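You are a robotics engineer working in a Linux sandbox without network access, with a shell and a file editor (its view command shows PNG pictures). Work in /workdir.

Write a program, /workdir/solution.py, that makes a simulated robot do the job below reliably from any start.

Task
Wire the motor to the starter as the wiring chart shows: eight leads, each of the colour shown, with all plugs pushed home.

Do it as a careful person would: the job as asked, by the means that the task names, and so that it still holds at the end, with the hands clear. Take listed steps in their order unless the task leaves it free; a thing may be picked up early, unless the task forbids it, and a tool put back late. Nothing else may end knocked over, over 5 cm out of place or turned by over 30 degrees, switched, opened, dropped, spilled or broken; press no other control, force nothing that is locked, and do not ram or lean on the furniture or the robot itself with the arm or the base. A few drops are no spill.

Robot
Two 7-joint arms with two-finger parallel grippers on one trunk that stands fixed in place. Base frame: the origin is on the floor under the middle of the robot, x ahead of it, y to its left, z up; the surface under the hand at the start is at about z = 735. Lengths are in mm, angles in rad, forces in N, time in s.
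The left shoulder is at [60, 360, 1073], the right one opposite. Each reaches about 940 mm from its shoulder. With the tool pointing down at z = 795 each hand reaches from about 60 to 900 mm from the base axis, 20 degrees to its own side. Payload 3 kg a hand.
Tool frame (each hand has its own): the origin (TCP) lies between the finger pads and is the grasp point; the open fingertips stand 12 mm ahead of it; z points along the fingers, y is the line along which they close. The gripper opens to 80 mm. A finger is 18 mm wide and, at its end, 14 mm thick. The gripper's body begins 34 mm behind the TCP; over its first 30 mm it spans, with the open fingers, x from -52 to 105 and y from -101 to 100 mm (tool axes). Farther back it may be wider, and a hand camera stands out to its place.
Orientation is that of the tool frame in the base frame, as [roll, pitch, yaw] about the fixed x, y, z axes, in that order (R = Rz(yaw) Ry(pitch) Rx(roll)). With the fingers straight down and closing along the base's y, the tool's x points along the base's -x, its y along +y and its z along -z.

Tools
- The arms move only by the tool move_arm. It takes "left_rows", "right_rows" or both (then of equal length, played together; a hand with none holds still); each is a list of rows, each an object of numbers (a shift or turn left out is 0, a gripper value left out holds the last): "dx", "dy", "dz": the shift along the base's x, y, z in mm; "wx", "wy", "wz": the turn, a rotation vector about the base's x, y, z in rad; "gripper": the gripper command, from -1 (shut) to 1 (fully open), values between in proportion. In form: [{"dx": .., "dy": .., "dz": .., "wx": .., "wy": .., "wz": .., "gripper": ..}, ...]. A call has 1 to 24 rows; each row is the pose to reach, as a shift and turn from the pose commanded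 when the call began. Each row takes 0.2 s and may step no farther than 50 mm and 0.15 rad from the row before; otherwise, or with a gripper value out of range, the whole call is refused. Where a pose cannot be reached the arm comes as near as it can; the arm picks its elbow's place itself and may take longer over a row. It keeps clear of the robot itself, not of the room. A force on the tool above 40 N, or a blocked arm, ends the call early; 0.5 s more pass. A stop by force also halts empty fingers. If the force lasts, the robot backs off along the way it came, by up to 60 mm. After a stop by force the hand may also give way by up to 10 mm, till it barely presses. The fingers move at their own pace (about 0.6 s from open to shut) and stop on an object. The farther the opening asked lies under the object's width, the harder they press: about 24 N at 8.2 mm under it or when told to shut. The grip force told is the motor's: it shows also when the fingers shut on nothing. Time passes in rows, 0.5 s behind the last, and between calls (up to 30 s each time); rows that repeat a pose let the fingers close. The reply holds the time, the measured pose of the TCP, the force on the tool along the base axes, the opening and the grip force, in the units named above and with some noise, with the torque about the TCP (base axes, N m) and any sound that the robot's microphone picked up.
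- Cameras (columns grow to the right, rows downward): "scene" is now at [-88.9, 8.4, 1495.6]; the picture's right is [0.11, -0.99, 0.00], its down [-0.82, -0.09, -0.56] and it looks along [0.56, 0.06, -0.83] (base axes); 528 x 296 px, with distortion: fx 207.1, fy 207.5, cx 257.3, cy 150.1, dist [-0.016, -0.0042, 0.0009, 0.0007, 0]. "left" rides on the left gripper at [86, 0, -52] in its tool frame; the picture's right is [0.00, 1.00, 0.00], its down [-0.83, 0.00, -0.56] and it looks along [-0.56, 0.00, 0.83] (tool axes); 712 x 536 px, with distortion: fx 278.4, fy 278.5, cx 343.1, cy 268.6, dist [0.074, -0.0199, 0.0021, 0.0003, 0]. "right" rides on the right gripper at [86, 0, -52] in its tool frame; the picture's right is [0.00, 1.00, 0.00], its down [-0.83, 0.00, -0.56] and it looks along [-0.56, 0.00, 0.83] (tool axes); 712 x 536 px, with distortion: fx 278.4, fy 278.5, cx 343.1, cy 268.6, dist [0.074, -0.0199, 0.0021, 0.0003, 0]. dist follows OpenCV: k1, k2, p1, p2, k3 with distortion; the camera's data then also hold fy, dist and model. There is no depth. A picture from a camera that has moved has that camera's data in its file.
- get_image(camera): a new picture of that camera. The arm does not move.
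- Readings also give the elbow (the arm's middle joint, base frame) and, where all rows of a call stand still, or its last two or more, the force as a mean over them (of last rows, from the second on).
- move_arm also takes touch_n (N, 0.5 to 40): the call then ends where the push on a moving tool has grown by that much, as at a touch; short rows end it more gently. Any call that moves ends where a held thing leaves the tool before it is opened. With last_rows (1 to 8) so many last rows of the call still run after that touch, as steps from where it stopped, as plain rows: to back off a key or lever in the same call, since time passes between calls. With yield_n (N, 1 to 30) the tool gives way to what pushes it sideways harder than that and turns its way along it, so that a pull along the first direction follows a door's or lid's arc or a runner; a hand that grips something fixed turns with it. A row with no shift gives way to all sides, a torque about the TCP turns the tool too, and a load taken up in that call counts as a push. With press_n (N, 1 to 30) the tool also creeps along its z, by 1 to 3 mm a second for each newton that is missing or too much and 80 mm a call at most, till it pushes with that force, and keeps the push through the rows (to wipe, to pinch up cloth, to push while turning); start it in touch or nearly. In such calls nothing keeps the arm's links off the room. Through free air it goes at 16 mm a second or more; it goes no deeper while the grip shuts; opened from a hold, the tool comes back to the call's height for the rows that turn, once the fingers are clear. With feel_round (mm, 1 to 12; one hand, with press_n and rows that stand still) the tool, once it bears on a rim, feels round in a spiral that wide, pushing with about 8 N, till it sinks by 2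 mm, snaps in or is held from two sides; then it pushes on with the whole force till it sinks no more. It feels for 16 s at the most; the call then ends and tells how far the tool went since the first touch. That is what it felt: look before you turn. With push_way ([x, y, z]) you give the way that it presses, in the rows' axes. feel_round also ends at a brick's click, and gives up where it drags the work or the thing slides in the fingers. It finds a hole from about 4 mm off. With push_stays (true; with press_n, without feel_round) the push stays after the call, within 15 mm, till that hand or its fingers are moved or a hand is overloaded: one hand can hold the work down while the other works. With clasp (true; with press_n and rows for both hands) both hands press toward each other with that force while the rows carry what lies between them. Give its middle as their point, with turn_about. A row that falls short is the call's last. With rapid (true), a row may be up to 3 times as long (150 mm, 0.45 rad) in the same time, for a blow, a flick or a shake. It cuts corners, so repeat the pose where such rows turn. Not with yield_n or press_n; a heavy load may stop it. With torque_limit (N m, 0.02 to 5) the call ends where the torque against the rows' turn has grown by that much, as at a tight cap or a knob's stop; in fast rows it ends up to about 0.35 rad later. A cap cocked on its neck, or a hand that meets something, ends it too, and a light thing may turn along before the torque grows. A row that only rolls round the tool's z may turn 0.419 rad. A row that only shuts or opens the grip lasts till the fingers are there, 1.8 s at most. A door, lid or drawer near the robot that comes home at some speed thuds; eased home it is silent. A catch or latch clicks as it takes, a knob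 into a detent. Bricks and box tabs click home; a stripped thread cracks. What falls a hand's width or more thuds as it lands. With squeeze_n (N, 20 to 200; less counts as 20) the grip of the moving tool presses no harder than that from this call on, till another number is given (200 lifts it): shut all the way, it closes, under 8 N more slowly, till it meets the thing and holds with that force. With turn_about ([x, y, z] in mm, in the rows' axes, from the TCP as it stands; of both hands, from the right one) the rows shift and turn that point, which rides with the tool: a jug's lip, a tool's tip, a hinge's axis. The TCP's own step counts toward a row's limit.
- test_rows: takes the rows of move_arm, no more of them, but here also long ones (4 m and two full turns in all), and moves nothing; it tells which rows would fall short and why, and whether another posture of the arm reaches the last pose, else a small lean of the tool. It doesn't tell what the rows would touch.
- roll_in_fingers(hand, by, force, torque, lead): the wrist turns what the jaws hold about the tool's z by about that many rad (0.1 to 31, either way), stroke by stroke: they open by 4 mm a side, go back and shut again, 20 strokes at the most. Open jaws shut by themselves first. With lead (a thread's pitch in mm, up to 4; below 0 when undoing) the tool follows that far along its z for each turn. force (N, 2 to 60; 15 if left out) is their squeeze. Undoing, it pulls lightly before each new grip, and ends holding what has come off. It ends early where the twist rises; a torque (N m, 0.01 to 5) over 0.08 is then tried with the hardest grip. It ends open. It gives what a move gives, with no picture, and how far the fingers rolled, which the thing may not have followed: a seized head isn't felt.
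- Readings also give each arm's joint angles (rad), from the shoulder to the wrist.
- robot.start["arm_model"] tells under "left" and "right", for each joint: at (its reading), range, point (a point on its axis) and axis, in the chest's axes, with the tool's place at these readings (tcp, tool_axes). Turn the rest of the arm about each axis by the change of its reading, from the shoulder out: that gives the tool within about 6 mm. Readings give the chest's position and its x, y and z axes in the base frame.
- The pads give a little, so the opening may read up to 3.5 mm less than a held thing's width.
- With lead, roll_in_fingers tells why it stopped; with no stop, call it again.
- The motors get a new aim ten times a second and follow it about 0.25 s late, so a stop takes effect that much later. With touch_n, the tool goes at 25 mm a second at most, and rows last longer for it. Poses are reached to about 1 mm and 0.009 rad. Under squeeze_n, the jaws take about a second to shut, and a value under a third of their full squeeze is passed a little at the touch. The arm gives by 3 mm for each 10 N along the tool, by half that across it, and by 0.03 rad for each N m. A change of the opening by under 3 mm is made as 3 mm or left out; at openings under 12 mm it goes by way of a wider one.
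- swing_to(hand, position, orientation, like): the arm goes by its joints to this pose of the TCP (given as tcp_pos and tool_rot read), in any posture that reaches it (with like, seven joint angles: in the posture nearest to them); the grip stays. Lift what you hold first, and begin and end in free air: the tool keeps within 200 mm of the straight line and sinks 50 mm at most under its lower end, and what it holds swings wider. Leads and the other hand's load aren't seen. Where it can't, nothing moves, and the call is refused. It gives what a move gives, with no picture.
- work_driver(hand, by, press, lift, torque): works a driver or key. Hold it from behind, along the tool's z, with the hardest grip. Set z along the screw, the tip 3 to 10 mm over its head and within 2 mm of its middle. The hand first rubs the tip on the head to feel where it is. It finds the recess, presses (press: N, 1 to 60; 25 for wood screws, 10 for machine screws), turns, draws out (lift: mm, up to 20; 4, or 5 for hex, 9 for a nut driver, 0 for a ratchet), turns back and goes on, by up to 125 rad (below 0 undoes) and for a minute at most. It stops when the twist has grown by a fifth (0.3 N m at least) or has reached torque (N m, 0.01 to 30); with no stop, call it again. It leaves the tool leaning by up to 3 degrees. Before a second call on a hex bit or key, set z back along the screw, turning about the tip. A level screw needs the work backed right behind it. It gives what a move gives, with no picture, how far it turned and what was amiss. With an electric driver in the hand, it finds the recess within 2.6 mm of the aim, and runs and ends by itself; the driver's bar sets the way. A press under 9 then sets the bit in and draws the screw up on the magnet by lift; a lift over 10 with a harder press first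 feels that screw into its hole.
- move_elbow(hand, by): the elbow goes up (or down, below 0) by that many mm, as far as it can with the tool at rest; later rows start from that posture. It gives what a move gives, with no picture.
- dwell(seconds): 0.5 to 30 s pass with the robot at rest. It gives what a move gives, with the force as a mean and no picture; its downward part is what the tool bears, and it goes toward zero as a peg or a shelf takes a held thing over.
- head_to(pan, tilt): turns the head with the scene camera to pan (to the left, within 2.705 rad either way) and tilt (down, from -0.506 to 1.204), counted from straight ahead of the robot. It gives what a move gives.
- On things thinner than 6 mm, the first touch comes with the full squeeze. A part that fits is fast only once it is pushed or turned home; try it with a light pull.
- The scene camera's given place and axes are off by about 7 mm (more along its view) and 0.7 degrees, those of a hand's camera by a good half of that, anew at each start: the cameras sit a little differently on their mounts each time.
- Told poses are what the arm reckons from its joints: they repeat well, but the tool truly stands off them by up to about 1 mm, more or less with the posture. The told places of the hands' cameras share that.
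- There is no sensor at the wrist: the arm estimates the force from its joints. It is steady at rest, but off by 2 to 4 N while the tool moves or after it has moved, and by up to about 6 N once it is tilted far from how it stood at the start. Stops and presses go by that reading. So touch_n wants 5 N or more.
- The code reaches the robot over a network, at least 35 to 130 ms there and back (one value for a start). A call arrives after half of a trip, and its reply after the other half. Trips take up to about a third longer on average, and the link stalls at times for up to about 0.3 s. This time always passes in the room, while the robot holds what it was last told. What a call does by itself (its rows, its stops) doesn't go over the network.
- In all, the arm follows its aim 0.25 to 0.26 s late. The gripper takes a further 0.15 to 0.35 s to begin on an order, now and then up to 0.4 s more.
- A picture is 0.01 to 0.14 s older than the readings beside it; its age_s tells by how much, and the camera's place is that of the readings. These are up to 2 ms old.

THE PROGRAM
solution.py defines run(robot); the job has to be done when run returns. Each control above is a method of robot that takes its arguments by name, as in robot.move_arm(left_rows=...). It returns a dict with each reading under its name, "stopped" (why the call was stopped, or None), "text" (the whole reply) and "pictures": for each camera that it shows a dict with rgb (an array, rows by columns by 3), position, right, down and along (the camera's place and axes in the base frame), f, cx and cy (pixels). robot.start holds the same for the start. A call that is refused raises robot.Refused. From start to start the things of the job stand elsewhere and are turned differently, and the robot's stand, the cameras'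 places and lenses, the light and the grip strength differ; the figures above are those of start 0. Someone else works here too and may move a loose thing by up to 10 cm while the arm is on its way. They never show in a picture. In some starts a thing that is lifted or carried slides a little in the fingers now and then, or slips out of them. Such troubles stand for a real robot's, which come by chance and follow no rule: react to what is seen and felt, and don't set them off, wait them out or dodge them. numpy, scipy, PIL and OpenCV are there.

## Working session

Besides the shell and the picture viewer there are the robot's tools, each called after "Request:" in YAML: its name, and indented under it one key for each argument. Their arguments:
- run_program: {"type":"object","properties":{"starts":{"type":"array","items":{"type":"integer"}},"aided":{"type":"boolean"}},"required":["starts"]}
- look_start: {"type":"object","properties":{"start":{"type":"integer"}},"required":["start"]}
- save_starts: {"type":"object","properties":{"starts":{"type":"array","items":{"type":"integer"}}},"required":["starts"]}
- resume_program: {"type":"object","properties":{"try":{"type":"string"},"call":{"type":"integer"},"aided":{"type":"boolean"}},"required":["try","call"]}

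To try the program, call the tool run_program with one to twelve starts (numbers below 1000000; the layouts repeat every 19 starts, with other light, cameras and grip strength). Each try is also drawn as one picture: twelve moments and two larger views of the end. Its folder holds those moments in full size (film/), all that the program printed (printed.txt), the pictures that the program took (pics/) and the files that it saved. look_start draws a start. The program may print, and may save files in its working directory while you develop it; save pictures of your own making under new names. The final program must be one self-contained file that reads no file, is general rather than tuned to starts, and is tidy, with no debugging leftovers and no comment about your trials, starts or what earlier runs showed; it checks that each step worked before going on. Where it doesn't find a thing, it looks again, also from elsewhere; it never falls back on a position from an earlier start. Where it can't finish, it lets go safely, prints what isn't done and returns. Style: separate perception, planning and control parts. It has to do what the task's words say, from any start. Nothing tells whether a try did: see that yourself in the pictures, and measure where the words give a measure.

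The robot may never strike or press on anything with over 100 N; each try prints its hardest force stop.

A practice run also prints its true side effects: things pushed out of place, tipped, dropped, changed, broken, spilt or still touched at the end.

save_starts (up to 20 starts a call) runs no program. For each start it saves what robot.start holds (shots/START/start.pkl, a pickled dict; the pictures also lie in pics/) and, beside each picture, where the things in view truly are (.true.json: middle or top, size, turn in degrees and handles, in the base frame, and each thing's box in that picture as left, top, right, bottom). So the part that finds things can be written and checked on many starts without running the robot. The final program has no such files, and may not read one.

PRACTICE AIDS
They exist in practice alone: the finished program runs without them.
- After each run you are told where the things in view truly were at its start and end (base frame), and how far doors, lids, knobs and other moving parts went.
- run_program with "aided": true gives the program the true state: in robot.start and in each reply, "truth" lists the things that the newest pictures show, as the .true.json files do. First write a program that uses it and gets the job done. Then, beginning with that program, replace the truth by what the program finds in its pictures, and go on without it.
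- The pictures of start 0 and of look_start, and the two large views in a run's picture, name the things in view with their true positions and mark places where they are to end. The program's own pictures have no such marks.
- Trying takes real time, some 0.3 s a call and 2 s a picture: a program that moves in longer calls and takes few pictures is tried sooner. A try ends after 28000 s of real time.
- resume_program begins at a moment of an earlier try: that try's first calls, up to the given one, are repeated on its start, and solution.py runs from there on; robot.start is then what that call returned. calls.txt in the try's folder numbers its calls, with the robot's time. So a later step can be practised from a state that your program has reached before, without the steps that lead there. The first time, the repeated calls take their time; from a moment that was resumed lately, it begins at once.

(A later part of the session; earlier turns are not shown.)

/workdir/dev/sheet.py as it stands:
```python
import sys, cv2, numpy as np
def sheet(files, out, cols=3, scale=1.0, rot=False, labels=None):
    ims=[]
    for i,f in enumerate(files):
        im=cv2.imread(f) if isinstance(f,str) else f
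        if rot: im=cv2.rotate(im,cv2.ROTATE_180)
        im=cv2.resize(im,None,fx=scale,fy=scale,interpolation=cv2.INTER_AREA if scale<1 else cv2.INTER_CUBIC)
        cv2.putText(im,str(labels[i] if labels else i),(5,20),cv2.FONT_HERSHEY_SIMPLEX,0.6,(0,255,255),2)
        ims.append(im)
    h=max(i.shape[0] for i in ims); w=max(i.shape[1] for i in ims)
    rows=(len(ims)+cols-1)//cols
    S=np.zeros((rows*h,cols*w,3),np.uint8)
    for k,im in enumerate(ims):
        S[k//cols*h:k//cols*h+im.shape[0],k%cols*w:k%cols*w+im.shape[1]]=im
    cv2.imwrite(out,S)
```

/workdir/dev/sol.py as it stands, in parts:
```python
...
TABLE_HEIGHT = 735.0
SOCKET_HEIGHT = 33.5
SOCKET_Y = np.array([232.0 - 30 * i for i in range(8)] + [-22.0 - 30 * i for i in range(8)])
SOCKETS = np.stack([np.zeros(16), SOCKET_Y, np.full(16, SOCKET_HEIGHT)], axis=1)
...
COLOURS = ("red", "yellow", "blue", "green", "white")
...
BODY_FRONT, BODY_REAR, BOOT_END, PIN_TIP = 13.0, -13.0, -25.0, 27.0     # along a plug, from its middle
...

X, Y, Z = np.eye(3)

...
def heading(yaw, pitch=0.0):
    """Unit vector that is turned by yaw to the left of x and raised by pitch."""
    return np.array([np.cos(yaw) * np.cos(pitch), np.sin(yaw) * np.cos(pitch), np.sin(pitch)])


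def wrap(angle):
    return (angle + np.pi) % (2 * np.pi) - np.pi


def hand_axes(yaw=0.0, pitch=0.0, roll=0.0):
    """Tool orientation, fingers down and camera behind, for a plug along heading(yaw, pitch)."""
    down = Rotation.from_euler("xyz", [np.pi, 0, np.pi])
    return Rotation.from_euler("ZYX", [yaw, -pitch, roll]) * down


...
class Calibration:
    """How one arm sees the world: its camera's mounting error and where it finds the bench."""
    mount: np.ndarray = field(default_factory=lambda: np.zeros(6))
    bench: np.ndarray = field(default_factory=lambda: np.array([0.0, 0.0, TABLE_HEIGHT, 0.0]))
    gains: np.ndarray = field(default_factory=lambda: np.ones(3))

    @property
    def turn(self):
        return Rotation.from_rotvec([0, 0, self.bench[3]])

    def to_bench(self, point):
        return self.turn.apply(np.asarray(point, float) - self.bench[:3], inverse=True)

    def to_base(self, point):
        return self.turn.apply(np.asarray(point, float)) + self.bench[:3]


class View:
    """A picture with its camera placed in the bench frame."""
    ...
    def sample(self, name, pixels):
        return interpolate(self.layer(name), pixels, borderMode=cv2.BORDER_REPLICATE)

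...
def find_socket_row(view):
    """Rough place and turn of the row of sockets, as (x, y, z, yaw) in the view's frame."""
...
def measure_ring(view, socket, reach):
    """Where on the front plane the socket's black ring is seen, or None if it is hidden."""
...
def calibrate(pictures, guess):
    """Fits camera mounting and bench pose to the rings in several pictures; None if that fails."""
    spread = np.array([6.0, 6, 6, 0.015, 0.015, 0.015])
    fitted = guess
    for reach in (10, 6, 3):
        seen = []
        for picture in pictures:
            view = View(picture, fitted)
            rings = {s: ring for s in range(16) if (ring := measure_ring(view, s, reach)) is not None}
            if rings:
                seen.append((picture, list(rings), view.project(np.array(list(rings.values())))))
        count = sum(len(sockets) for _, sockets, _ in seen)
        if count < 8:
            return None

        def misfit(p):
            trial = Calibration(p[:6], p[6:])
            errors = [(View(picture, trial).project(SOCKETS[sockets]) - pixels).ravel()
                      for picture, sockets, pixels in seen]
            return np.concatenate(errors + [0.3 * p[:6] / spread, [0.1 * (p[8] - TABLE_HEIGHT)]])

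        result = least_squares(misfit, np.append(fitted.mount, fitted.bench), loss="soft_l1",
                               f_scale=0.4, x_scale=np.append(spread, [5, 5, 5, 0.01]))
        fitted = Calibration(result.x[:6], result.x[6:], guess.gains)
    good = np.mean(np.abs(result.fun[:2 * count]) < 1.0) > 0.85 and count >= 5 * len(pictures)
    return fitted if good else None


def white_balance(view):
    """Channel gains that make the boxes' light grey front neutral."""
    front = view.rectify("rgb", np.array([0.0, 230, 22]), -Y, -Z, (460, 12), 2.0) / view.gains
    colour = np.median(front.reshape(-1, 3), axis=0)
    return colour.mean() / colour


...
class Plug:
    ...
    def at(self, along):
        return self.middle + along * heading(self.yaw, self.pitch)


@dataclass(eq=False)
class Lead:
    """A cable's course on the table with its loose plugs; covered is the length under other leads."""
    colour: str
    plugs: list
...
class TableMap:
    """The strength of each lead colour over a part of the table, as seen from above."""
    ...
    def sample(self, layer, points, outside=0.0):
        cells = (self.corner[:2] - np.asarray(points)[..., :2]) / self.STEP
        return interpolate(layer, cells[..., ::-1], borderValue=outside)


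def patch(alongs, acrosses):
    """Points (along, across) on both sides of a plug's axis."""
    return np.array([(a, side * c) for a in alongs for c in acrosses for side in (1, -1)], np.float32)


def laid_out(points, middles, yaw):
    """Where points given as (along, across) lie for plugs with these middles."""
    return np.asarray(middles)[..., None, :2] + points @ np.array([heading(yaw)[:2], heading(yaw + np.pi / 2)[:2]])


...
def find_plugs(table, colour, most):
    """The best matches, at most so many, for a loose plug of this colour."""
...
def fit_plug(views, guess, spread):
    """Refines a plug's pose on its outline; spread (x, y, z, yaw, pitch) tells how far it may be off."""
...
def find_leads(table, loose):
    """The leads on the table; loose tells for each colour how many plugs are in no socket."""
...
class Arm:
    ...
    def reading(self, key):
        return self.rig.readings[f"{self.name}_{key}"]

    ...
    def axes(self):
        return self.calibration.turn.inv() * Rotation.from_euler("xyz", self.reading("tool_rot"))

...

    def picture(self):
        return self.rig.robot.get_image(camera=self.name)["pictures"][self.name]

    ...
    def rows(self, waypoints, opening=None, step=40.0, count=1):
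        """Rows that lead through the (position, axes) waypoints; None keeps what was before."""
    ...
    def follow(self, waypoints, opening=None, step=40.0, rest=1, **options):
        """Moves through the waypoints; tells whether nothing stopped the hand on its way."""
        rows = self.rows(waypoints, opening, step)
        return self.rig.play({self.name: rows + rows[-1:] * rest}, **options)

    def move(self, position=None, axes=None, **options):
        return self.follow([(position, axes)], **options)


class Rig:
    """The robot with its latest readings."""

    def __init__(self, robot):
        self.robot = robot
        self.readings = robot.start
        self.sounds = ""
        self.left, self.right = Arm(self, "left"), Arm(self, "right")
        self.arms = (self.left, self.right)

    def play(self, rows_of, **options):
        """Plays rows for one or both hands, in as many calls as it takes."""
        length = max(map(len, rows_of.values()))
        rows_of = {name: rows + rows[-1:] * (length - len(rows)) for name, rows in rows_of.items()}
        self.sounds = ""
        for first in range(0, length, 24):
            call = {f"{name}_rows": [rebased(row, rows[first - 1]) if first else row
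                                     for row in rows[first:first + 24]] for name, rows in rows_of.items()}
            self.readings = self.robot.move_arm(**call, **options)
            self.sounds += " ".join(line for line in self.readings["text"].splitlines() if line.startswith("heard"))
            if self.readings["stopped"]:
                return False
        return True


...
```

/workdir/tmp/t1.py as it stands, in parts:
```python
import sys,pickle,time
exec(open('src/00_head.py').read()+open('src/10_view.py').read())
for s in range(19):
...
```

```bash
cd /workdir && python3 - <<'E'
s=open('src/00_head.py').read()
a=s.index('def hand_axes')
s=s[:a]+'''def hand_axes(yaw=0.0, pitch=0.0, roll=0.0):
    """A hand's turn from fingers down and camera behind; it then holds a plug along heading(yaw, pitch)."""
    return Rotation.from_euler("ZYX", [yaw, -pitch, roll])
'''
s=s.replace('''X, Y, Z = np.eye(3)''','''FINGER_LENGTH = 12.0                # from the TCP to the fingertips
GRIP_LEAD = 3.0                     # how far a held plug's middle lies ahead of the TCP
HAND_OUTLINE = np.array([(x, side * y) for x, y in ((52, 45), (33, 101), (-115, 45)) for side in (1, -1)])

X, Y, Z = np.eye(3)''')
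open('src/00_head.py','w').write(s)
s=open('src/50_arm.py').read()
s=s.replace('''        return self.calibration.turn.inv() * Rotation.from_euler("xyz", self.reading("tool_rot"))''','''        fingers_down = Rotation.from_euler("xyz", [np.pi, 0, np.pi])
        return self.calibration.turn.inv() * Rotation.from_euler("xyz", self.reading("tool_rot")) * fingers_down.inv()''')
s=s.replace('''    def picture(self):''','''    @property
    def reach(self):
        return Reach(self.side, self.calibration.to_bench([60.0, self.side * 360.0, 1073.0]))

    def picture(self):''')
s=s.replace('''        return self.follow([(position, axes)], **options)
''','''        return self.follow([(position, axes)], **options)

    def settle(self, position, axes):
        """Moves to a pose and takes out what is left of the error."""
        for _ in range(4):
            if not self.move(position, axes, step=20.0):
                return False
            if np.linalg.norm(self.position - position) < 0.45:
                break
        return True

    def set_fingers(self, opening):
        return self.move(opening=opening, rest=2)

    def rise(self, height):
        return self.move(np.append(self.position[:2], max(height, self.position[2])))

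    def rest_pose(self):
        return self.calibration.to_bench([380.0, self.side * 500.0, 1060.0]), hand_axes()
''')
s=s.replace('''            if self.readings["stopped"]:''','''            note("move", list(call), [np.round(a.position, 1) for a in self.arms if a.name in rows_of], self.readings["stopped"], self.sounds, options)  #DEV
            if self.readings["stopped"]:''')
s=s.replace('''        return self.rig.robot.get_image(camera=self.name)["pictures"][self.name]''','''        reply = self.rig.robot.get_image(camera=self.name)
        keep(self, reply)  #DEV
        return reply["pictures"][self.name]''')
open('src/50_arm.py','w').write(s)
s=open('src/20_leads.py').read()
s=s.replace('''        return self.middle + along * heading(self.yaw, self.pitch)
''','''        return self.middle + along * heading(self.yaw, self.pitch)

    def moved(self, turn, shift):
        """The same plug after a turn about the origin and a shift."""
        x, y, z = turn.apply(heading(self.yaw, self.pitch))
        return Plug(self.colour, turn.apply(self.middle) + shift, np.arctan2(y, x), np.arcsin(z), self.score)
''')
open('src/20_leads.py','w').write(s)
E
cat > dev/build.py <<'E'
import sys,glob,re
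final='--final' in sys.argv; extra=[a for a in sys.argv[1:] if not a.startswith('--')]
parts=[open(f).read().rstrip('\n') for f in sorted(glob.glob('/workdir/src/*.py'))]
src='\n\n\n'.join(parts)+'\n'
clean=''.join(l for l in src.splitlines(True) if '#DEV' not in l)
open('/workdir/dev/sol.py','w').write(clean)
out=clean if final else src+'\n\n'+'\n\n'.join(open(f).read() for f in ['/workdir/dev/shim.py']+extra)
open('/workdir/solution.py','w').write(out)
compile(out,'solution.py','exec')
E
cat > dev/shim.py <<'E'
import pickle, os
np.set_printoptions(precision=1, suppress=True, linewidth=200)
_count = [0]
def note(*a):
    with open('dev.txt', 'a') as f:
        print(*[('%.2f' % x if isinstance(x, (float, np.floating)) else x) for x in a], file=f)
def keep(arm, reply):
    c = arm.calibration
    with open('log.pkl', 'ab') as f:
        pickle.dump(dict(arm=arm.name, pic=reply['pictures'][arm.name], cal=(c.mount, c.bench, c.gains), truth=reply.get('truth'),
                         pos=arm.position, axes=arm.axes.as_rotvec(), gap=arm.gap), f)
    note('PIC', _count[0], arm.name, 't', arm.rig.readings['time_s']); _count[0] += 1
def show(p):
    return '%s %s y%.0f p%.1f s%.2f' % (p.colour, np.round(p.middle, 1), np.degrees(p.yaw), np.degrees(p.pitch), p.score)
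E
cat > src/40_plan.py <<'E'
# ----------------------------------------------------------------------------- planning

@dataclass(frozen=True)
class Wire:
    """One row of the chart."""
    colour: str
    motor: int
    starter: int


@dataclass(eq=False)
class Reach:
    """Where an arm gets to with its fingers down."""
    side: int
    shoulder: np.ndarray

    def strain(self, point, yaw=0.0):
        """0 for a pose well within reach, growing toward the limits, infinite beyond them."""
        x, y = (point - self.shoulder)[:2]
        distance = np.hypot(x, y)
        if not 235 < distance < 785 or abs(yaw - np.arctan2(y, x)) > np.radians(152):
            return np.inf
        return max(0.0, distance - 620) / 160


@dataclass
class Step:
    """A hand takes a plug to a socket or, with no socket, to a spot on the table.

    With a route, it lifts the whole lead and lays it down along that route on its way.
    """
    cost: float
    side: int
    lead: Lead
    plug: Plug
    socket: int = None
    route: list = field(default_factory=list)


def grip_yaw(plug):
    """The hand's turn nearest to the plug's at which it stays clear of the boxes, or None."""
    for mismatch in sorted(np.radians(np.arange(-26, 27, 2)), key=abs):
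        yaw = wrap(plug.yaw + mismatch)
        if laid_out(HAND_OUTLINE, plug.at(-GRIP_LEAD), yaw)[:, 0].max() < -3:
            return yaw
    return None


FINGER_ROOM = patch(np.arange(-13, 8, 2.0), np.arange(10.5, 26, 1.5))


def crowding(table, plug):
    """The share of the fingers' room beside a plug that other things take up."""
    return float(np.mean(table.sample(table.taken, laid_out(FINGER_ROOM, plug.middle, plug.yaw)) > 0.5))


def handedness(lead, plug):
    """1 if the cable curves off to the plug's right, so that it is the lead's left plug; else -1."""
    return 1 if (lead.course.mean(axis=0) - plug.middle[:2]) @ heading(plug.yaw + np.pi / 2)[:2] < 0 else -1


def wiring_route(socket, other):
    """Lays the far plug in front of the other socket, beyond the loops of the wired leads."""
    y, way = SOCKET_Y[socket], np.sign(SOCKET_Y[other] - SOCKET_Y[socket])
    return [np.array(p) for p in ((-140.0, y + way * 215, HANG_HEIGHT), (-140, y + way * 205, 385),
                                  (-150, y + way * 60, 250), (-80, y, 140))]


def parking_route(y, hand):
    """Lays the lead out as a U that opens toward the wall, with the held plug at y."""
    return [np.array(p) for p in ((-30.0, y - hand * 72, HANG_HEIGHT), (-40, y - hand * 72, 385),
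                                  (-160, y - hand * 50, 230), (-140, y, 110), (-100, y, 40))]


HANG_HEIGHT = 450.0


class Planner:
    """Chooses the next step from what lies on the table.

    A wired lead loops over the table in front of its sockets, so leads that lie there are first
    put aside. Leads are always taken from the top.
    """

    def __init__(self, wires, reaches):
        self.wires, self.reaches = wires, reaches
        self.plugged = set()
        self.failures = []

    def open_sockets(self, wire):
        return [socket for socket in (wire.motor, wire.starter) if socket not in self.plugged]

    def loose_plugs(self):
        return {c: sum(len(self.open_sockets(w)) for w in self.wires if w.colour == c) for c in COLOURS}

    def grip_cost(self, table, plug, reach):
        yaw = grip_yaw(plug)
        if yaw is None:
            return np.inf
        failed = sum(np.linalg.norm(plug.middle - place) < 15 for place in self.failures)
        return (reach.strain(plug.middle, yaw) + 2 * abs(wrap(yaw - plug.yaw)) + min(30 * crowding(table, plug), 2.0)
                + 3 * max(0.0, 1 - plug.score) + 3 * failed)

    def grips(self, table, lead):
        for plug in lead.plugs:
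            for reach in self.reaches:
                cost = self.grip_cost(table, plug, reach) + 8 * (lead.covered > 1) + 0.05 * lead.covered
                if np.isfinite(cost):
                    yield cost, plug, reach

    def finishing_steps(self, table, leads, wire):
        socket, = self.open_sockets(wire)
        for lead in leads:
            if lead.colour == wire.colour and len(lead.plugs) == 1:
                for cost, plug, reach in self.grips(table, lead):
                    yield Step(cost + reach.strain(SOCKETS[socket] - 15 * X), reach.side, lead, plug, socket)

    def starting_steps(self, table, lead, wire):
        for cost, plug, reach in self.grips(table, lead):
            for socket, other, hand in ((wire.motor, wire.starter, 1), (wire.starter, wire.motor, -1)):
                route = wiring_route(socket, other)
                strain = max(reach.strain(p) for p in route + [SOCKETS[socket] - 15 * X])
                yield Step(cost + strain + 1.5 * (hand != handedness(lead, plug)), reach.side, lead, plug, socket, route)

    def parking_steps(self, table, lead, others):
        for cost, plug, reach in self.grips(table, lead):
            hand = handedness(lead, plug)
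            for middle in reach.side * np.arange(345.0, 540, 10):
                route = parking_route(middle + 36 * hand, hand)
                overlap = sum((1 + 3 * (other.colour == lead.colour)) * np.mean(np.abs(other.course[:, 1] - middle) < 65)
                              for other in others)
                room = crowding(table, Plug(lead.colour, route[-1] + GRIP_LEAD * X, 0.0))
                strain = max(map(reach.strain, route))
                yield Step(cost + strain + overlap + min(30 * room, 2.0) - abs(middle) / 1000, reach.side, lead, plug,
                           None, route)

    def next_step(self, table, leads):
        """The cheapest step that brings the job on, or None."""
        for wire in self.wires:
            if len(self.open_sockets(wire)) == 1:
                return cheapest(self.finishing_steps(table, leads, wire))
        choices = []
        for wire in self.wires:
            for lead in leads:
                if lead.colour == wire.colour and self.open_sockets(wire):
                    others = [other for other in leads if other is not lead]
                    in_way = [other for other in others if lies_before(other, wire)]
                    if not in_way:
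                        choices += self.starting_steps(table, lead, wire)
                    for other in in_way:
                        step = cheapest(self.parking_steps(table, other, [o for o in leads if o is not other]))
                        if step:
                            step.cost += 3 + 2 * len(in_way)
                            choices.append(step)
        return cheapest(choices)


def lies_before(lead, wire):
    """Whether a lead lies where the wire's loop will come."""
    y = np.append(lead.course[:, 1], [plug.middle[1] for plug in lead.plugs])
    return np.any((y < SOCKET_Y[wire.motor] + 40) & (y > SOCKET_Y[wire.starter] - 40))


def cheapest(steps):
    return min((step for step in steps if np.isfinite(step.cost)), key=lambda step: step.cost, default=None)
E
cat > src/60_skills.py <<'E'
# ----------------------------------------------------------------------------- control: handling plugs

class Mishap(Exception):
    """A step did not work; the table has to be looked at anew."""


class Hand(Arm):
    """An arm that takes, lays and plugs in; held is the plug between its fingers, in the hand's frame."""
    held = None

    def go(self, waypoints, **options):
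        if not self.follow(waypoints, **options):
            raise Mishap(f"the {self.name} hand was stopped: {self.rig.readings['stopped']}")
        if self.held and self.gap < 7:
            raise Mishap(f"the {self.held.colour} plug left the fingers")

    def in_hand(self, plug):
        back = self.axes.inv()
        return plug.moved(back, -back.apply(self.position))

    def look_closely(self, plug):
        """Measures a loose plug from two sides; gives it with a map of its surroundings."""
        yaw = grip_yaw(plug)
        views = []
        for across in (30, -30):
            above = np.append(laid_out(np.array([-15.0, across]), plug.middle, yaw), 75)
            self.go([(above, hand_axes(yaw))], opening=30)
            views.append(self.view())
        x, y, _ = plug.middle
        table = TableMap(views, (x - 70, x + 70), (y - 70, y + 70))
        found = [p for p in find_plugs(table, plug.colour, 3) if np.linalg.norm(p.middle - plug.middle) < 15]
        if not found:
            raise Mishap(f"the {plug.colour} plug is no longer where it was")
        return fit_plug(views, found[0], np.array([3, 3, 2, 0.1, 0.07])), table

    def take(self, plug):
        """Grips a loose plug by its body; the fingertips stay above cables that lie beside it."""
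        plug, table = self.look_closely(plug)
        yaw = grip_yaw(plug)
        note("close", show(plug), "crowd", crowding(table, plug))  #DEV
        if yaw is None:
            raise Mishap(f"the {plug.colour} plug lies too near the boxes")
        opening = 20 + 22 * abs(wrap(yaw - plug.yaw))
        tips = max(plug.middle[2] - 4.5, 4.8 if crowding(table, plug) > 0.02 else 1.5)
        place = np.append((plug.middle - GRIP_LEAD * heading(yaw))[:2], tips + FINGER_LENGTH)
        self.go([(place + 18 * Z, hand_axes(yaw))], opening=opening, step=25)
        self.settle(place + 18 * Z, hand_axes(yaw))
        self.move(place, hand_axes(yaw), step=6, touch_n=8)
        if self.position[2] > plug.middle[2] + FINGER_LENGTH - 0.5:
            raise Mishap("something is in the fingers' way")
        self.set_fingers(0)
        note("shut", self.gap, self.reading("gripper_force"), "off", self.position - place)  #DEV
        if not 9 < self.gap < 12.7:
            raise Mishap(f"the fingers missed the {plug.colour} plug")
        self.held = self.in_hand(plug)
        self.held.middle[1] = self.held.yaw = 0.0

    def check_held(self, view):
        """Measures how the plug sits in the fingers, allowing for a slide."""
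        expected = self.held.moved(self.axes, self.position)
        firm = fit_plug([view], expected, np.array([1.2, 2.0, 0.7, 0.015, 0.03]))
        slid = fit_plug([view], expected, np.array([5.0, 2.0, 3.5, 0.03, 0.2]))
        note("held", show(self.held), "| firm", show(self.in_hand(firm)), "| slid", show(self.in_hand(slid)))  #DEV
        self.held = self.in_hand(slid if slid.score > firm.score + 0.1 else firm)

    def pose_for(self, tip):
        """The hand's pose that holds the plug level, along x, with its pin's tip at this place."""
        axes = hand_axes(self.held.yaw, self.held.pitch).inv()
        return tip - axes.apply(self.held.at(PIN_TIP)), axes

    def carry(self, lead, route):
        """Lifts the whole lead off the table and lets it down again along the route."""
        far_end = lead.course[-1] if np.linalg.norm(lead.course[0] - self.position[:2]) < 40 else lead.course[0]
        top = np.array([np.clip(far_end[0] + 60, -160, -60), far_end[1], HANG_HEIGHT])
        self.go([(self.position + 30 * Z, None)], step=15)
        self.go([(top, hand_axes())], step=30)
        self.go([(route[0], hand_axes())], step=30, rest=6)
        spy(self, "hang")  #DEV
        self.go([(point, None) for point in route[1:]], step=18)

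    def put_down(self):
        """Sets the held plug on the table under the hand and lets go."""
        self.move(np.append(self.position[:2], 14.5), step=8, touch_n=8)
        self.let_go(24)

    def let_go(self, opening):
        self.held = None
        self.set_fingers(opening)
        self.move(self.position + 30 * Z, step=12)
        self.rise(130)

    def aim(self, socket):
        """Looks past the plug at the socket's ring; gives the place of the hole."""
        position, axes = self.pose_for(SOCKETS[socket] - 8 * X)
        for across in (24, -24):
            self.go([(position + [0, across * np.sign(SOCKET_Y[socket]), 56], axes)], step=25)
            view = self.view()
            self.check_held(view)
            hole = measure_ring(view, socket, 4)
            note("ring", socket, None if hole is None else hole - SOCKETS[socket])  #DEV
            if hole is not None:
                return hole
        return SOCKETS[socket]

    def tip_depth(self):
        return self.held.moved(self.axes, self.position).at(PIN_TIP)[0]

    def plug_in(self, socket):
        """Feels gently for the hole, then pushes the plug home."""
        for attempt in range(3):
            hole = self.aim(socket)
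            position, axes = self.pose_for(hole - 5 * X)
            self.go([(position + 25 * Z, axes)], step=20)
            self.settle(position, axes)
            note("standoff err", self.position - position)  #DEV
            self.move(position + 10.5 * X, axes, step=2.5, touch_n=8)
            note("probe", self.tip_depth(), self.reading("ft_force"), self.position - position)  #DEV
            if self.tip_depth() > 3:
                self.move(self.position + 18 * X, step=2.5, touch_n=21)
                note("push", self.tip_depth(), self.reading("ft_force"), self.rig.sounds)  #DEV
                if self.tip_depth() > 12:
                    self.let_go(16)
                    return
            spy(self, "miss")  #DEV
            self.go([(position - 3 * X, axes), (position - 3 * X + 30 * Z, axes)], step=10)
        raise Mishap("the plug does not go into its socket")
E
sed -i 's/self.left, self.right = Arm(self, "left"), Arm(self, "right")/self.left, self.right = Hand(self, "left"), Hand(self, "right")/' src/50_arm.py
cat >> dev/shim.py <<'E'
def spy(arm, tag):
    if tag == 'miss':
        arm.picture()
    else:
        r = arm.rig.robot.get_image(camera='scene')
        t = r.get('truth') or []
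        note('SPY', tag, arm.position, [(np.round(arm.calibration.to_bench(p['centre'])), p['yaw'] - 90, p['tilt']) for p in t if p['name'].endswith('plug') and p['centre'][2] > 750])
E
cat > src/80_job.py <<'E'
# ----------------------------------------------------------------------------- the job

CALIBRATION_POSES = ((-170, 110, 150, 0, 10, 0), (-100, 110, 60, 0, 0, 0), (-130, 160, 90, -25, 0, 0),
                     (-130, 80, 90, 25, 0, 0), (-110, 110, 140, 0, -20, 0), (-140, 110, 130, 0, 0, 18),
                     (-140, 110, 130, 0, 0, -18))


class Job:
    def __init__(self, robot):
        self.rig = Rig(robot)
        self.planner = None

    def call(self, hand):
        """Sends the other hand out of the way and gives this one."""
        for other in self.rig.arms:
            if other is not hand and np.linalg.norm(other.position - other.rest_pose()[0]) > 30:
                other.rise(130)
                other.move(*other.rest_pose())
        return hand

    def find_bench(self):
        for hand, y in ((self.rig.left, 100.0), (self.rig.right, 0.0), (self.rig.left, 300.0), (self.rig.right, -250.0)):
            self.call(hand).move([380, y, 215], hand_axes(pitch=np.radians(25)), opening=80)
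            row = find_socket_row(hand.view())
            if row is not None:
                return Calibration(bench=row + [0, 0, TABLE_HEIGHT, 0])
        raise Mishap("the sockets were not found")

    def calibrate_hands(self, guess):
        for hand in self.rig.arms:
            self.call(hand).calibration = guess
            pictures = []
            for x, y, z, *angles in CALIBRATION_POSES:
                hand.move([x, hand.side * y, z], hand_axes(*np.radians(angles)), opening=80)
                pictures.append(hand.picture())
            fitted = calibrate(pictures, guess)
            note("cal", hand.name, fitted and (fitted.mount[:3], np.degrees(fitted.mount[3:]), fitted.bench[:3], np.degrees(fitted.bench[3])))  #DEV
            if fitted is None:
                raise Mishap(f"the {hand.name} camera could not be set up")
            fitted.gains = white_balance(View(pictures[0], fitted))
            hand.calibration = fitted
            guess = Calibration(bench=fitted.bench)

    def survey(self):
        """Maps the table, each hand looking at its own half."""
        views = []
        for y in (420.0, 150.0):
            poses = {hand: np.array([-245.0, hand.side * y, 245.0]) for hand in self.rig.arms}
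            self.rig.play({hand.name: hand.rows([(pose, hand_axes())], opening=80) for hand, pose in poses.items()})
            views += [hand.view() for hand in self.rig.arms]
        table = TableMap(views, (-400, 0), (-660, 660))
        return table, find_leads(table, self.planner.loose_plugs())

    def carry_out(self, step):
        hand = self.call(self.rig.left if step.side > 0 else self.rig.right)
        try:
            hand.take(step.plug)
            if step.route:
                hand.carry(step.lead, step.route)
            else:
                hand.go([(hand.position + 30 * Z, None), (np.append(hand.position[:2], 110), None)], step=15)
            if step.socket is None:
                hand.put_down()
            else:
                hand.plug_in(step.socket)
                self.planner.plugged.add(step.socket)
        except Mishap as mishap:
            print(mishap)
            note("MISHAP", mishap)  #DEV
            self.planner.failures.append(step.plug.middle)
            if hand.held and hand.gap > 7:
                hand.move([-200, hand.position[1], 90])
                hand.put_down()
            hand.let_go(30)

    def run(self):
        self.calibrate_hands(self.find_bench())
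        wires = [Wire(*row) for row in (("red", 0, 8), ("yellow", 1, 9), ("blue", 2, 10), ("yellow", 3, 12), ("blue", 4, 13), ("red", 5, 11), ("green", 6, 14), ("white", 7, 15))]
        self.planner = Planner(wires, [hand.reach for hand in self.rig.arms])
        idle = 0
        for _ in range(30):
            table, leads = self.survey()
            note("SURVEY", sorted(self.planner.plugged), [(l.colour, len(l.plugs), l.covered) for l in leads])  #DEV
            if len(self.planner.plugged) == 16:
                break
            step = self.planner.next_step(table, leads)
            if step is None:
                idle += 1
                if idle > 1:
                    break
                continue
            note("STEP", step.side, show(step.plug), "->", step.socket, step.route[-1:] , "cost", step.cost)  #DEV
            self.carry_out(step)
        print(len(self.planner.plugged), "plugs are in")


def run(robot):
    Job(robot).run()
E
python3 - <<'E'
s=open('/workdir/src/50_arm.py').read()
a=s.index('class Rig:')
open('/workdir/src/50_arm.py','w').write(s[:a].rstrip('\n')+'\n')
open('/workdir/src/70_rig.py','w').write(s[a:])
s=open('/workdir/src/10_view.py').read()
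s=s.replace("[0.1 * (p[8] - TABLE_HEIGHT)]","[0.1 * (p[8] - TABLE_HEIGHT)]").replace("for reach in (10, 6, 3):","for reach in (13, 8, 4):")
open('/workdir/src/10_view.py','w').write(s)
E
sed -i 's/^SOCKET_HEIGHT = 33.5/SOCKET_HEIGHT = 34.5/' src/00_head.py
python3 dev/build.py
```

```text
(no output)
```

Request:
run_program:
  starts: [0,12]
  aided: true

```text
start 0: the program ran to its end; ended at 2126 s after 1517 calls; force stops 0; side effects: none; picture: runs/012_start0/film.png
truly, at the start (base frame, mm): red patch lead middle [355.0, 338.0, 739.0]; red plug middle [467.0, 382.0, 741.0], turned 94.0 degrees; red plug middle [471.0, 310.0, 741.0], turned 94.0 degrees; yellow patch lead middle [289.0, -204.0, 733.0]; yellow plug middle [395.0, -148.0, 741.0], turned 100.0 degrees; yellow plug middle [407.0, -219.0, 741.0], turned 100.0 degrees; blue patch lead middle [392.0, 290.0, 738.0]; blue plug middle [498.0, 344.0, 741.0], turned 99.0 degrees; blue plug middle [510.0, 273.0, 741.0], turned 99.0 degrees; yellow patch lead middle [374.0, 180.0, 738.0]; yellow plug middle [484.0, 227.0, 741.0], turned 96.0 degrees; yellow plug middle [491.0, 156.0, 741.0], turned 96.0 degrees; blue patch lead middle [323.0, -6.0, 737.0]; blue plug middle [410.0, 78.0, 741.0], turned 116.0 degrees; blue plug middle [440.0, 12.0, 741.0], turned 116.0 degrees; red patch lead middle [401.0, -122.0, 738.0]
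truly, at the end (base frame, mm): red patch lead middle [351.0, 444.0, 740.0]; yellow patch lead middle [289.0, -204.0, 733.0]; yellow plug middle [395.0, -148.0, 741.0], turned 100.0 degrees; yellow plug middle [407.0, -219.0, 741.0], turned 100.0 degrees; blue patch lead middle [406.0, 151.0, 743.0]; blue plug middle [378.0, 312.0, 741.0], turned 123.0 degrees; blue plug middle [561.0, 59.0, 769.0], turned 89.0 degrees; yellow patch lead middle [375.0, 760.0, 662.0]; yellow plug middle [458.0, 653.0, 741.0], turned -159.0 degrees; blue patch lead middle [353.0, -415.0, 738.0]; blue plug middle [454.0, -374.0, 741.0], turned 90.0 degrees; blue plug middle [477.0, -431.0, 742.0], turned 93.0 degrees; red patch lead middle [401.0, -122.0, 738.0]; red plug middle [517.0, -92.0, 741.0], turned 87.0 degrees; red plug middle [513.0, -164.0, 741.0], turned 87.0 degrees; green patch lead middle [397.0, 548.0, 738.0]
the plug does not go into its socket
the plug does not go into its socket
the plug does not go into its socket
the plug does not go into its socket
the plug does not go into its socket
the plug does not go into its socket
the plug does not go into its socket
the plug does not go into its socket
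the plug does not go into its socket
the plug does not go into its socket
the plug does not go into its socket
the plug does not go into its socket
the plug does not go into its socket
the plug does not go into its socket
the plug does not go into its socket
the plug does not go into its socket
the plug does not go into its socket
the plug does not go into its socket
the plug does not go into its socket
the plug does not go into its socket
the plug does not go into its socket
the plug does not go into its socket
the plug does not go into its socket
1 plugs are in

start 12: the program ran to its end; ended at 1599 s after 1229 calls; force stops 0; side effects: none; picture: runs/012_start12/film.png
truly, at the start (base frame, mm): red patch lead middle [561.0, 376.0, 738.0]; red plug middle [678.0, 408.0, 741.0], turned 88.0 degrees; red plug middle [671.0, 335.0, 741.0], turned 91.0 degrees; yellow patch lead middle [487.0, -355.0, 737.0]; yellow plug middle [569.0, -268.0, 741.0], turned 120.0 degrees; yellow plug middle [604.0, -330.0, 741.0], turned 120.0 degrees; blue patch lead middle [547.0, 247.0, 738.0]; blue plug middle [659.0, 287.0, 741.0], turned 92.0 degrees; blue plug middle [662.0, 214.0, 741.0], turned 92.0 degrees; yellow patch lead middle [451.0, 195.0, 735.0]; yellow plug middle [558.0, 248.0, 741.0], turned 99.0 degrees; yellow plug middle [569.0, 178.0, 741.0], turned 99.0 degrees; blue patch lead middle [476.0, -48.0, 737.0]; blue plug middle [594.0, -32.0, 741.0], turned 80.0 degrees; blue plug middle [582.0, -102.0, 741.0], turned 80.0 degrees; red patch lead middle [533.0, -190.0, 738.0]
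truly, at the end (base frame, mm): red patch lead middle [561.0, 376.0, 738.0]; red plug middle [678.0, 408.0, 741.0], turned 88.0 degrees; red plug middle [671.0, 335.0, 741.0], turned 91.0 degrees; yellow patch lead middle [487.0, -355.0, 737.0]; yellow plug middle [569.0, -268.0, 741.0], turned 120.0 degrees; blue patch lead middle [506.0, 611.0, 738.0]; blue plug middle [629.0, 649.0, 742.0], turned 90.0 degrees; blue plug middle [604.0, 535.0, 741.0], turned 75.0 degrees; yellow patch lead middle [552.0, 190.0, 742.0]; yellow plug middle [710.0, 232.0, 769.0], turned 90.0 degrees; yellow plug middle [520.0, 31.0, 741.0], turned 8.0 degrees; blue patch lead middle [513.0, 499.0, 741.0]; blue plug middle [627.0, 544.0, 741.0], turned 86.0 degrees; blue plug middle [623.0, 432.0, 743.0], turned 76.0 degrees; red patch lead middle [500.0, -463.0, 738.0]; green patch lead middle [467.0, 370.0, 737.0]
the plug does not go into its socket
the plug does not go into its socket
the plug does not go into its socket
the plug does not go into its socket
the plug does not go into its socket
the plug does not go into its socket
the plug does not go into its socket
the plug does not go into its socket
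the plug does not go into its socket
the plug does not go into its socket
the plug does not go into its socket
the plug does not go into its socket
something is in the fingers' way
the plug does not go into its socket
something is in the fingers' way
the plug does not go into its socket
something is in the fingers' way
something is in the fingers' way
something is in the fingers' way
something is in the fingers' way
something is in the fingers' way
something is in the fingers' way
something is in the fingers' way
something is in the fingers' way
3 plugs are in
```

```bash
cd /workdir; grep -v -e '^move' -e '^PIC' runs/012_start0/dev.txt | cut -c1-230 | head -62; grep -n -A12 "standoff" runs/012_start0/dev.txt | head -24 | cut -c1-200
```

```text
cal left (array([-1.2,  0.6, -3. ]), array([ 0.1, -0.5, -0.2]), array([572.1, 140.9, 735.3]), np.float64(0.09074176267811833))
cal right (array([ 1.9,  1.7, -1.5]), array([-0.6,  0.2, -0.2]), array([572.9, 140.5, 734.9]), np.float64(0.03082303132337341))
SURVEY [] [('red', 2, 0.0), ('red', 2, 12.0), ('yellow', 2, 0.0), ('yellow', 2, 0.0), ('blue', 2, 4.0), ('blue', 2, 0.0), ('green', 2, 0.0), ('white', 2, 5.0)]
STEP 1 yellow [-78.  15.   6.] y7 p0.0 s1.14 -> None [array([-100.,  499.,   40.])] cost 8.46
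close yellow [-82.9  15.4   6.9] y6 p1.7 s0.59 crowd 0.00
shut 10.70 24.70 off [-0.5  0.1 -0.5]
SPY hang [-29.9 571.1 449.8] [(array([-95., 497.,  82.]), -174.0, 13), (array([-24., 571., 442.]), 0.0, 90)]
SURVEY [] [('red', 2, 0.0), ('red', 2, 13.0), ('yellow', 2, 0.0), ('yellow', 1, 53.0), ('yellow', 1, 67.0), ('blue', 2, 0.0), ('blue', 2, 4.0), ('green', 2, 0.0), ('white', 2, 4.0)]
STEP -1 blue [-130.5 -129.     6. ] y22 p0.0 s1.18 -> None [array([-100., -571.,   40.])] cost 6.46
close blue [-133.4 -129.3    6.9] y26 p3.0 s0.68 crowd 0.00
shut 11.00 24.60 off [ 0.4  0.4 -0.3]
SPY hang [ -29.7 -498.9  450.3] [(array([-101., -461.,   79.]), -194.0, 7), (array([ -25., -499.,  443.]), 0.0, 91)]
SURVEY [] [('red', 2, 13.0), ('red', 2, 0.0), ('yellow', 2, 0.0), ('yellow', 1, 56.0), ('yellow', 1, 55.0), ('blue', 2, 4.0), ('blue', 2, 0.0), ('green', 2, 0.0), ('white', 2, 0.0)]
STEP 1 white [-60.  -19.5   6. ] y7 p0.0 s0.93 -> None [array([-100.,  561.,   40.])] cost 5.26
close white [-66.7 -21.8   6.2] y5 p-0.3 s0.90 crowd 0.00
shut 10.70 24.10 off [ 0.6  0.2 -0.3]
SPY hang [-29.1 489.3 450. ] []
SURVEY [] [('red', 2, 11.0), ('red', 2, 0.0), ('yellow', 2, 0.0), ('yellow', 1, 68.0), ('yellow', 1, 113.0), ('blue', 2, 4.0), ('blue', 2, 0.0), ('green', 2, 0.0), ('white', 2, 0.0)]
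STEP 1 red [-99.  169.5   6. ] y7 p0.0 s1.09 -> None [array([-100.,  309.,   40.])] cost 5.15
close red [-102.   169.3    6.6] y4 p1.4 s0.67 crowd 0.00
shut 10.70 24.50 off [ 0.2 -0.5  0.4]
SPY hang [-29.1 380.7 450. ] [(array([-108.,  347.,   77.]), -188.0, 5), (array([-25., 380., 442.]), 0.0, 90)]
SURVEY [] [('red', 2, 0.0), ('red', 2, 12.0), ('yellow', 2, 0.0), ('yellow', 1, 57.0), ('yellow', 1, 112.0), ('blue', 2, 0.0), ('blue', 2, 0.0), ('green', 2, 19.0), ('white', 2, 0.0)]
STEP 1 blue [-70.5 204.    6. ] y7 p0.0 s1.18 -> 2 [array([-80., 172., 140.])] cost 0.00
close blue [-75.6 203.8   6.8] y9 p3.0 s0.65 crowd 0.00
shut 10.70 23.80 off [-0.6 -0.1 -0.3]
SPY hang [-139.5  -42.8  449.9] [(array([-134.,  -43.,  442.]), 0.0, 90), (array([-193.,    2.,   77.]), -179.0, 8)]
held blue [ 3.5  0.  -7.2] y0 p2.9 s0.65 | firm blue [ 2.9  0.2 -7. ] y-0 p3.4 s0.61 | slid blue [ 0.8  0.3 -5.6] y0 p2.0 s0.63
ring 2 [ 0.  -0.1  0.4]
standoff err [ 0.  -0.2  0.1]
probe -1.06 [1.8, -0.1, 0.7] [ 3.9  0.2 -0. ]
held blue [ 2.9  0.2 -7. ] y-0 p3.4 s0.61 | firm blue [ 2.2  0.3 -7.1] y-0 p3.5 s0.61 | slid blue [ 0.5  0.2 -5.9] y-0 p2.2 s0.62
ring 2 [ 0.  -0.2  0.2]
standoff err [-0.1 -0.4  0.1]
probe -1.95 [1.7, -0.8, 1.2] [ 3.1 -0.2  0.1]
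held blue [ 2.2  0.3 -7.1] y-0 p3.5 s0.61 | firm blue [ 2.   0.6 -6.9] y-0 p3.6 s0.61 | slid blue [ 0.2  0.7 -5.8] y0 p1.3 s0.63
ring 2 [ 0.  -0.2 -0.1]
standoff err [0.6 0.3 0.4]
probe -2.22 [0.5, -1.2, 0.3] [2.8 0.5 0.4]
MISHAP the plug does not go into its socket
SURVEY [] [('red', 2, 0.0), ('red', 2, 11.0), ('yellow', 2, 0.0), ('yellow', 1, 60.0), ('yellow', 1, 115.0), ('blue', 2, 0.0), ('blue', 2, 0.0), ('green', 2, 21.0), ('white', 2, 0.0)]
STEP 1 blue [-205.5  -24.     6. ] y-45 p0.0 s1.10 -> 10 [array([-80., -82., 140.])] cost 0.00
close blue [-205.7  -27.3    6.9] y-49 p2.8 s0.66 crowd 0.00
shut 10.70 24.10 off [-0.3  0.   0.4]
SPY hang [-140.4  133.1  449.6] [(array([-207.,  150.,   76.]), -181.0, 14), (array([-135.,  133.,  441.]), 0.0, 90)]
held blue [ 3.2  0.  -7.9] y0 p2.8 s0.66 | firm blue [ 2.4  0.4 -7.8] y0 p3.9 s0.69 | slid blue [ 1.2  0.4 -7. ] y0 p3.6 s0.70
ring 10 [ 0.  -0.2 -0.3]
standoff err [-0.2 -0.2 -0.1]
probe -2.17 [1.5, 0.8, -0.7] [ 2.8 -0.5  0.3]
held blue [ 2.4  0.4 -7.8] y0 p3.9 s0.69 | firm blue [ 2.2  0.4 -7.6] y0 p4.3 s0.69 | slid blue [ 0.1  0.4 -6. ] y1 p2.1 s0.71
ring 10 [ 0.  -0.3 -0.3]
standoff err [ 0.   0.2 -0.1]
probe -2.52 [1.0, -1.3, 0.2] [2.5 0.4 0.4]
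held blue [ 2.2  0.4 -7.6] y0 p4.3 s0.69 | firm blue [ 2.   0.6 -7.5] y0 p4.3 s0.69 | slid blue [ 0.7  0.5 -6.6] y0 p3.0 s0.70
ring 10 [ 0.  -0.2 -0.1]
standoff err [-0.9  0.7 -0.4]
probe -2.98 [0.3, 0.7, -0.1] [ 2.  -0.1 -0.3]
MISHAP the plug does not go into its socket
SURVEY [] [('red', 2, 0.0), ('red', 2, 12.0), ('yellow', 2, 0.0), ('yellow', 1, 64.0), ('yellow', 1, 114.0), ('blue', 2, 0.0), ('blue', 2, 0.0), ('green', 2, 21.0), ('white', 2, 0.0)]
STEP 1 blue [-204.  117.    6.] y45 p0.0 s1.22 -> 2 [array([-80., 172., 140.])] cost 0.00
close blue [-206.9  116.8    8.8] y40 p-4.4 s0.68 crowd 0.00
shut 11.00 24.20 off [-0.6  0.3 -0.2]
201:standoff err [ 0.  -0.2  0.1]
202-move ['left_rows'] [array([-30.6, 171.8,  42.1])] stopped in row 4 (left hand): the force on the tool changed by as much as was asked; the commanded pose now lies on the row's line, as far along a
203-probe -1.06 [1.8, -0.1, 0.7] [ 3.9  0.2 -0. ]
204-PIC 46 left t 309.20
205-move ['left_rows'] [array([-37.4, 171.5,  72.2])] None  {}
206-move ['left_rows'] [array([-37.7, 195.5,  97.3])] None  {}
207-PIC 47 left t 312.40
208-held blue [ 2.9  0.2 -7. ] y-0 p3.4 s0.61 | firm blue [ 2.2  0.3 -7.1] y-0 p3.5 s0.61 | slid blue [ 0.5  0.2 -5.9] y-0 p2.2 s0.62
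209-ring 2 [ 0.  -0.2  0.2]
210-move ['left_rows'] [array([-33.4, 171.7,  67.6])] None  {}
211-move ['left_rows'] [array([-34.2, 170.9,  41.8])] None  {}
212-move ['left_rows'] [array([-34.2, 172. ,  41.8])] None  {}
213-move ['left_rows'] [array([-33.1, 171.3,  41.8])] None  {}
--
215:standoff err [-0.1 -0.4  0.1]
216-move ['left_rows'] [array([-30.7, 171.2,  42. ])] stopped in row 4 (left hand): the force on the tool changed by as much as was asked; the commanded pose now lies on the row's line, as far along a
217-probe -1.95 [1.7, -0.8, 1.2] [ 3.1 -0.2  0.1]
218-PIC 48 left t 319.90
219-move ['left_rows'] [array([-36.8, 171.8,  71.3])] None  {}
220-move ['left_rows'] [array([-37.2, 195.5,  97.9])] None  {}
221-PIC 49 left t 322.90
222-held blue [ 2.2  0.3 -7.1] y-0 p3.5 s0.61 | firm blue [ 2.   0.6 -6.9] y-0 p3.6 s0.61 | slid blue [ 0.2  0.7 -5.8] y0 p1.3 s0.63
223-ring 2 [ 0.  -0.2 -0.1]
224-move ['left_rows'] [array([-33.3, 171.2,  66.1])] None  {}
```

```bash
cd /workdir && cat > dev/logs.py <<'E'
import pickle,glob,sys
sys.path.insert(0,'/workdir/dev')
import numpy as np, cv2, sol
from sheet import sheet
def load(run):
    run=glob.glob(f'/workdir/runs/*{run}')[-1] if not run.startswith('/') else run
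    L=[]
    with open(run+'/log.pkl','rb') as f:
        while True:
            try: L.append(pickle.load(f))
            except (EOFError,pickle.UnpicklingError): return L
def view(e): return sol.View(e['pic'],sol.Calibration(*e['cal']))
def img(e,crop=None):
    im=e['pic']['rgb'][::-1,::-1,::-1]
    return (im[crop[1]:crop[3],crop[0]:crop[2]] if crop else im).copy()
if __name__=='__main__':
    L=load(sys.argv[1]); idx=list(eval(sys.argv[2])); cols=int(sys.argv[3]); sc=float(sys.argv[4]); crop=eval(sys.argv[5]) if len(sys.argv)>5 else None
    sheet([img(L[i],crop) for i in idx],'/workdir/tmp/s0.png',cols,sc,False,idx)
E
sed -n 202p runs/012_start0/dev.txt; grep -A1 '^probe' runs/012_start0/dev.txt | grep PIC | head -12 | awk '{printf $2","}'; echo; grep -e '^probe' -e '^push' runs/012_start12/dev.txt | head -30; python3 dev/logs.py 012_start0 "[45,46,48,50,58,59]" 6 2 "(290,70,450,270)"
```

```text
move ['left_rows'] [array([-30.6, 171.8,  42.1])] stopped in row 4 (left hand): the force on the tool changed by as much as was asked; the commanded pose now lies on the row's line, as far along as the tool got  {'touch_n': 8}
46,48,50,58,60,62,70,72,74,82,84,86,
probe -1.98 [-0.2, -0.1, -0.1] [3.  0.2 0.2]
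probe -1.21 [-2.6, -0.3, 1.9] [3.7 0.5 0.5]
probe -0.96 [-1.3, -1.0, 0.8] [4.  0.4 0.6]
probe -2.09 [-0.2, 0.1, 2.0] [ 2.9  0.2 -0.2]
probe -0.96 [0.0, -0.6, 0.7] [4.  0.4 0.5]
probe -0.43 [0.3, 0.0, 1.3] [4.6 0.3 0.3]
probe 5.09 [0.8, -1.7, 0.9] [10.1  0.5 -0.3]
push 18.80 [-13.2, 1.0, 6.3] heard: snap
probe -0.15 [-0.2, -0.5, 1.3] [4.9 0.4 0.1]
probe 0.63 [-0.5, 0.2, 0.4] [5.6 0.1 0.3]
probe 0.05 [-0.3, -0.5, 1.4] [ 5.1  0.2 -0.6]
probe -0.41 [-1.0, -0.3, 1.7] [4.6 0.4 0.2]
probe 0.13 [-0.2, 0.4, -0.8] [ 5.2 -0.2  0.2]
probe -0.22 [-0.8, -0.9, 1.6] [ 4.8  0.7 -0.3]
probe -0.65 [-0.6, -0.6, 1.9] [ 4.3 -0.8  0.6]
probe -0.05 [-1.0, 0.2, 1.9] [4.9 0.3 0.2]
probe -0.24 [-2.0, 0.9, 2.7] [ 4.7 -0.   0.7]
probe 0.00 [-0.5, 1.0, -0.4] [5.  0.6 0.9]
probe 4.28 [-0.8, -0.3, 0.8] [ 9.2  0.2 -0.2]
push 6.96 [-2.4, 0.8, 1.3] 
probe 5.02 [-2.1, 1.2, 1.9] [10.  -0.4  0.2]
push 8.05 [-2.2, -0.4, 1.2] 
probe -0.23 [-3.0, 0.1, 0.2] [4.8 0.4 0.3]
probe 0.27 [-1.9, 0.5, 1.4] [ 5.3  0.  -0.1]
probe 0.65 [-1.6, -0.3, 1.9] [ 5.7  0.1 -0.4]
probe -2.69 [-0.1, 0.8, 0.7] [ 2.4 -0.3  0. ]
probe -2.85 [-0.5, -0.6, 2.2] [ 2.2  0.3 -0.8]
probe -1.98 [0.8, 0.5, -0.1] [3.  0.1 0.4]
probe -0.70 [-0.5, -0.1, 1.7] [4.3 0.3 0.3]
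probe -0.59 [-0.2, -0.4, 1.6] [ 4.4 -0.1 -0.4]
```

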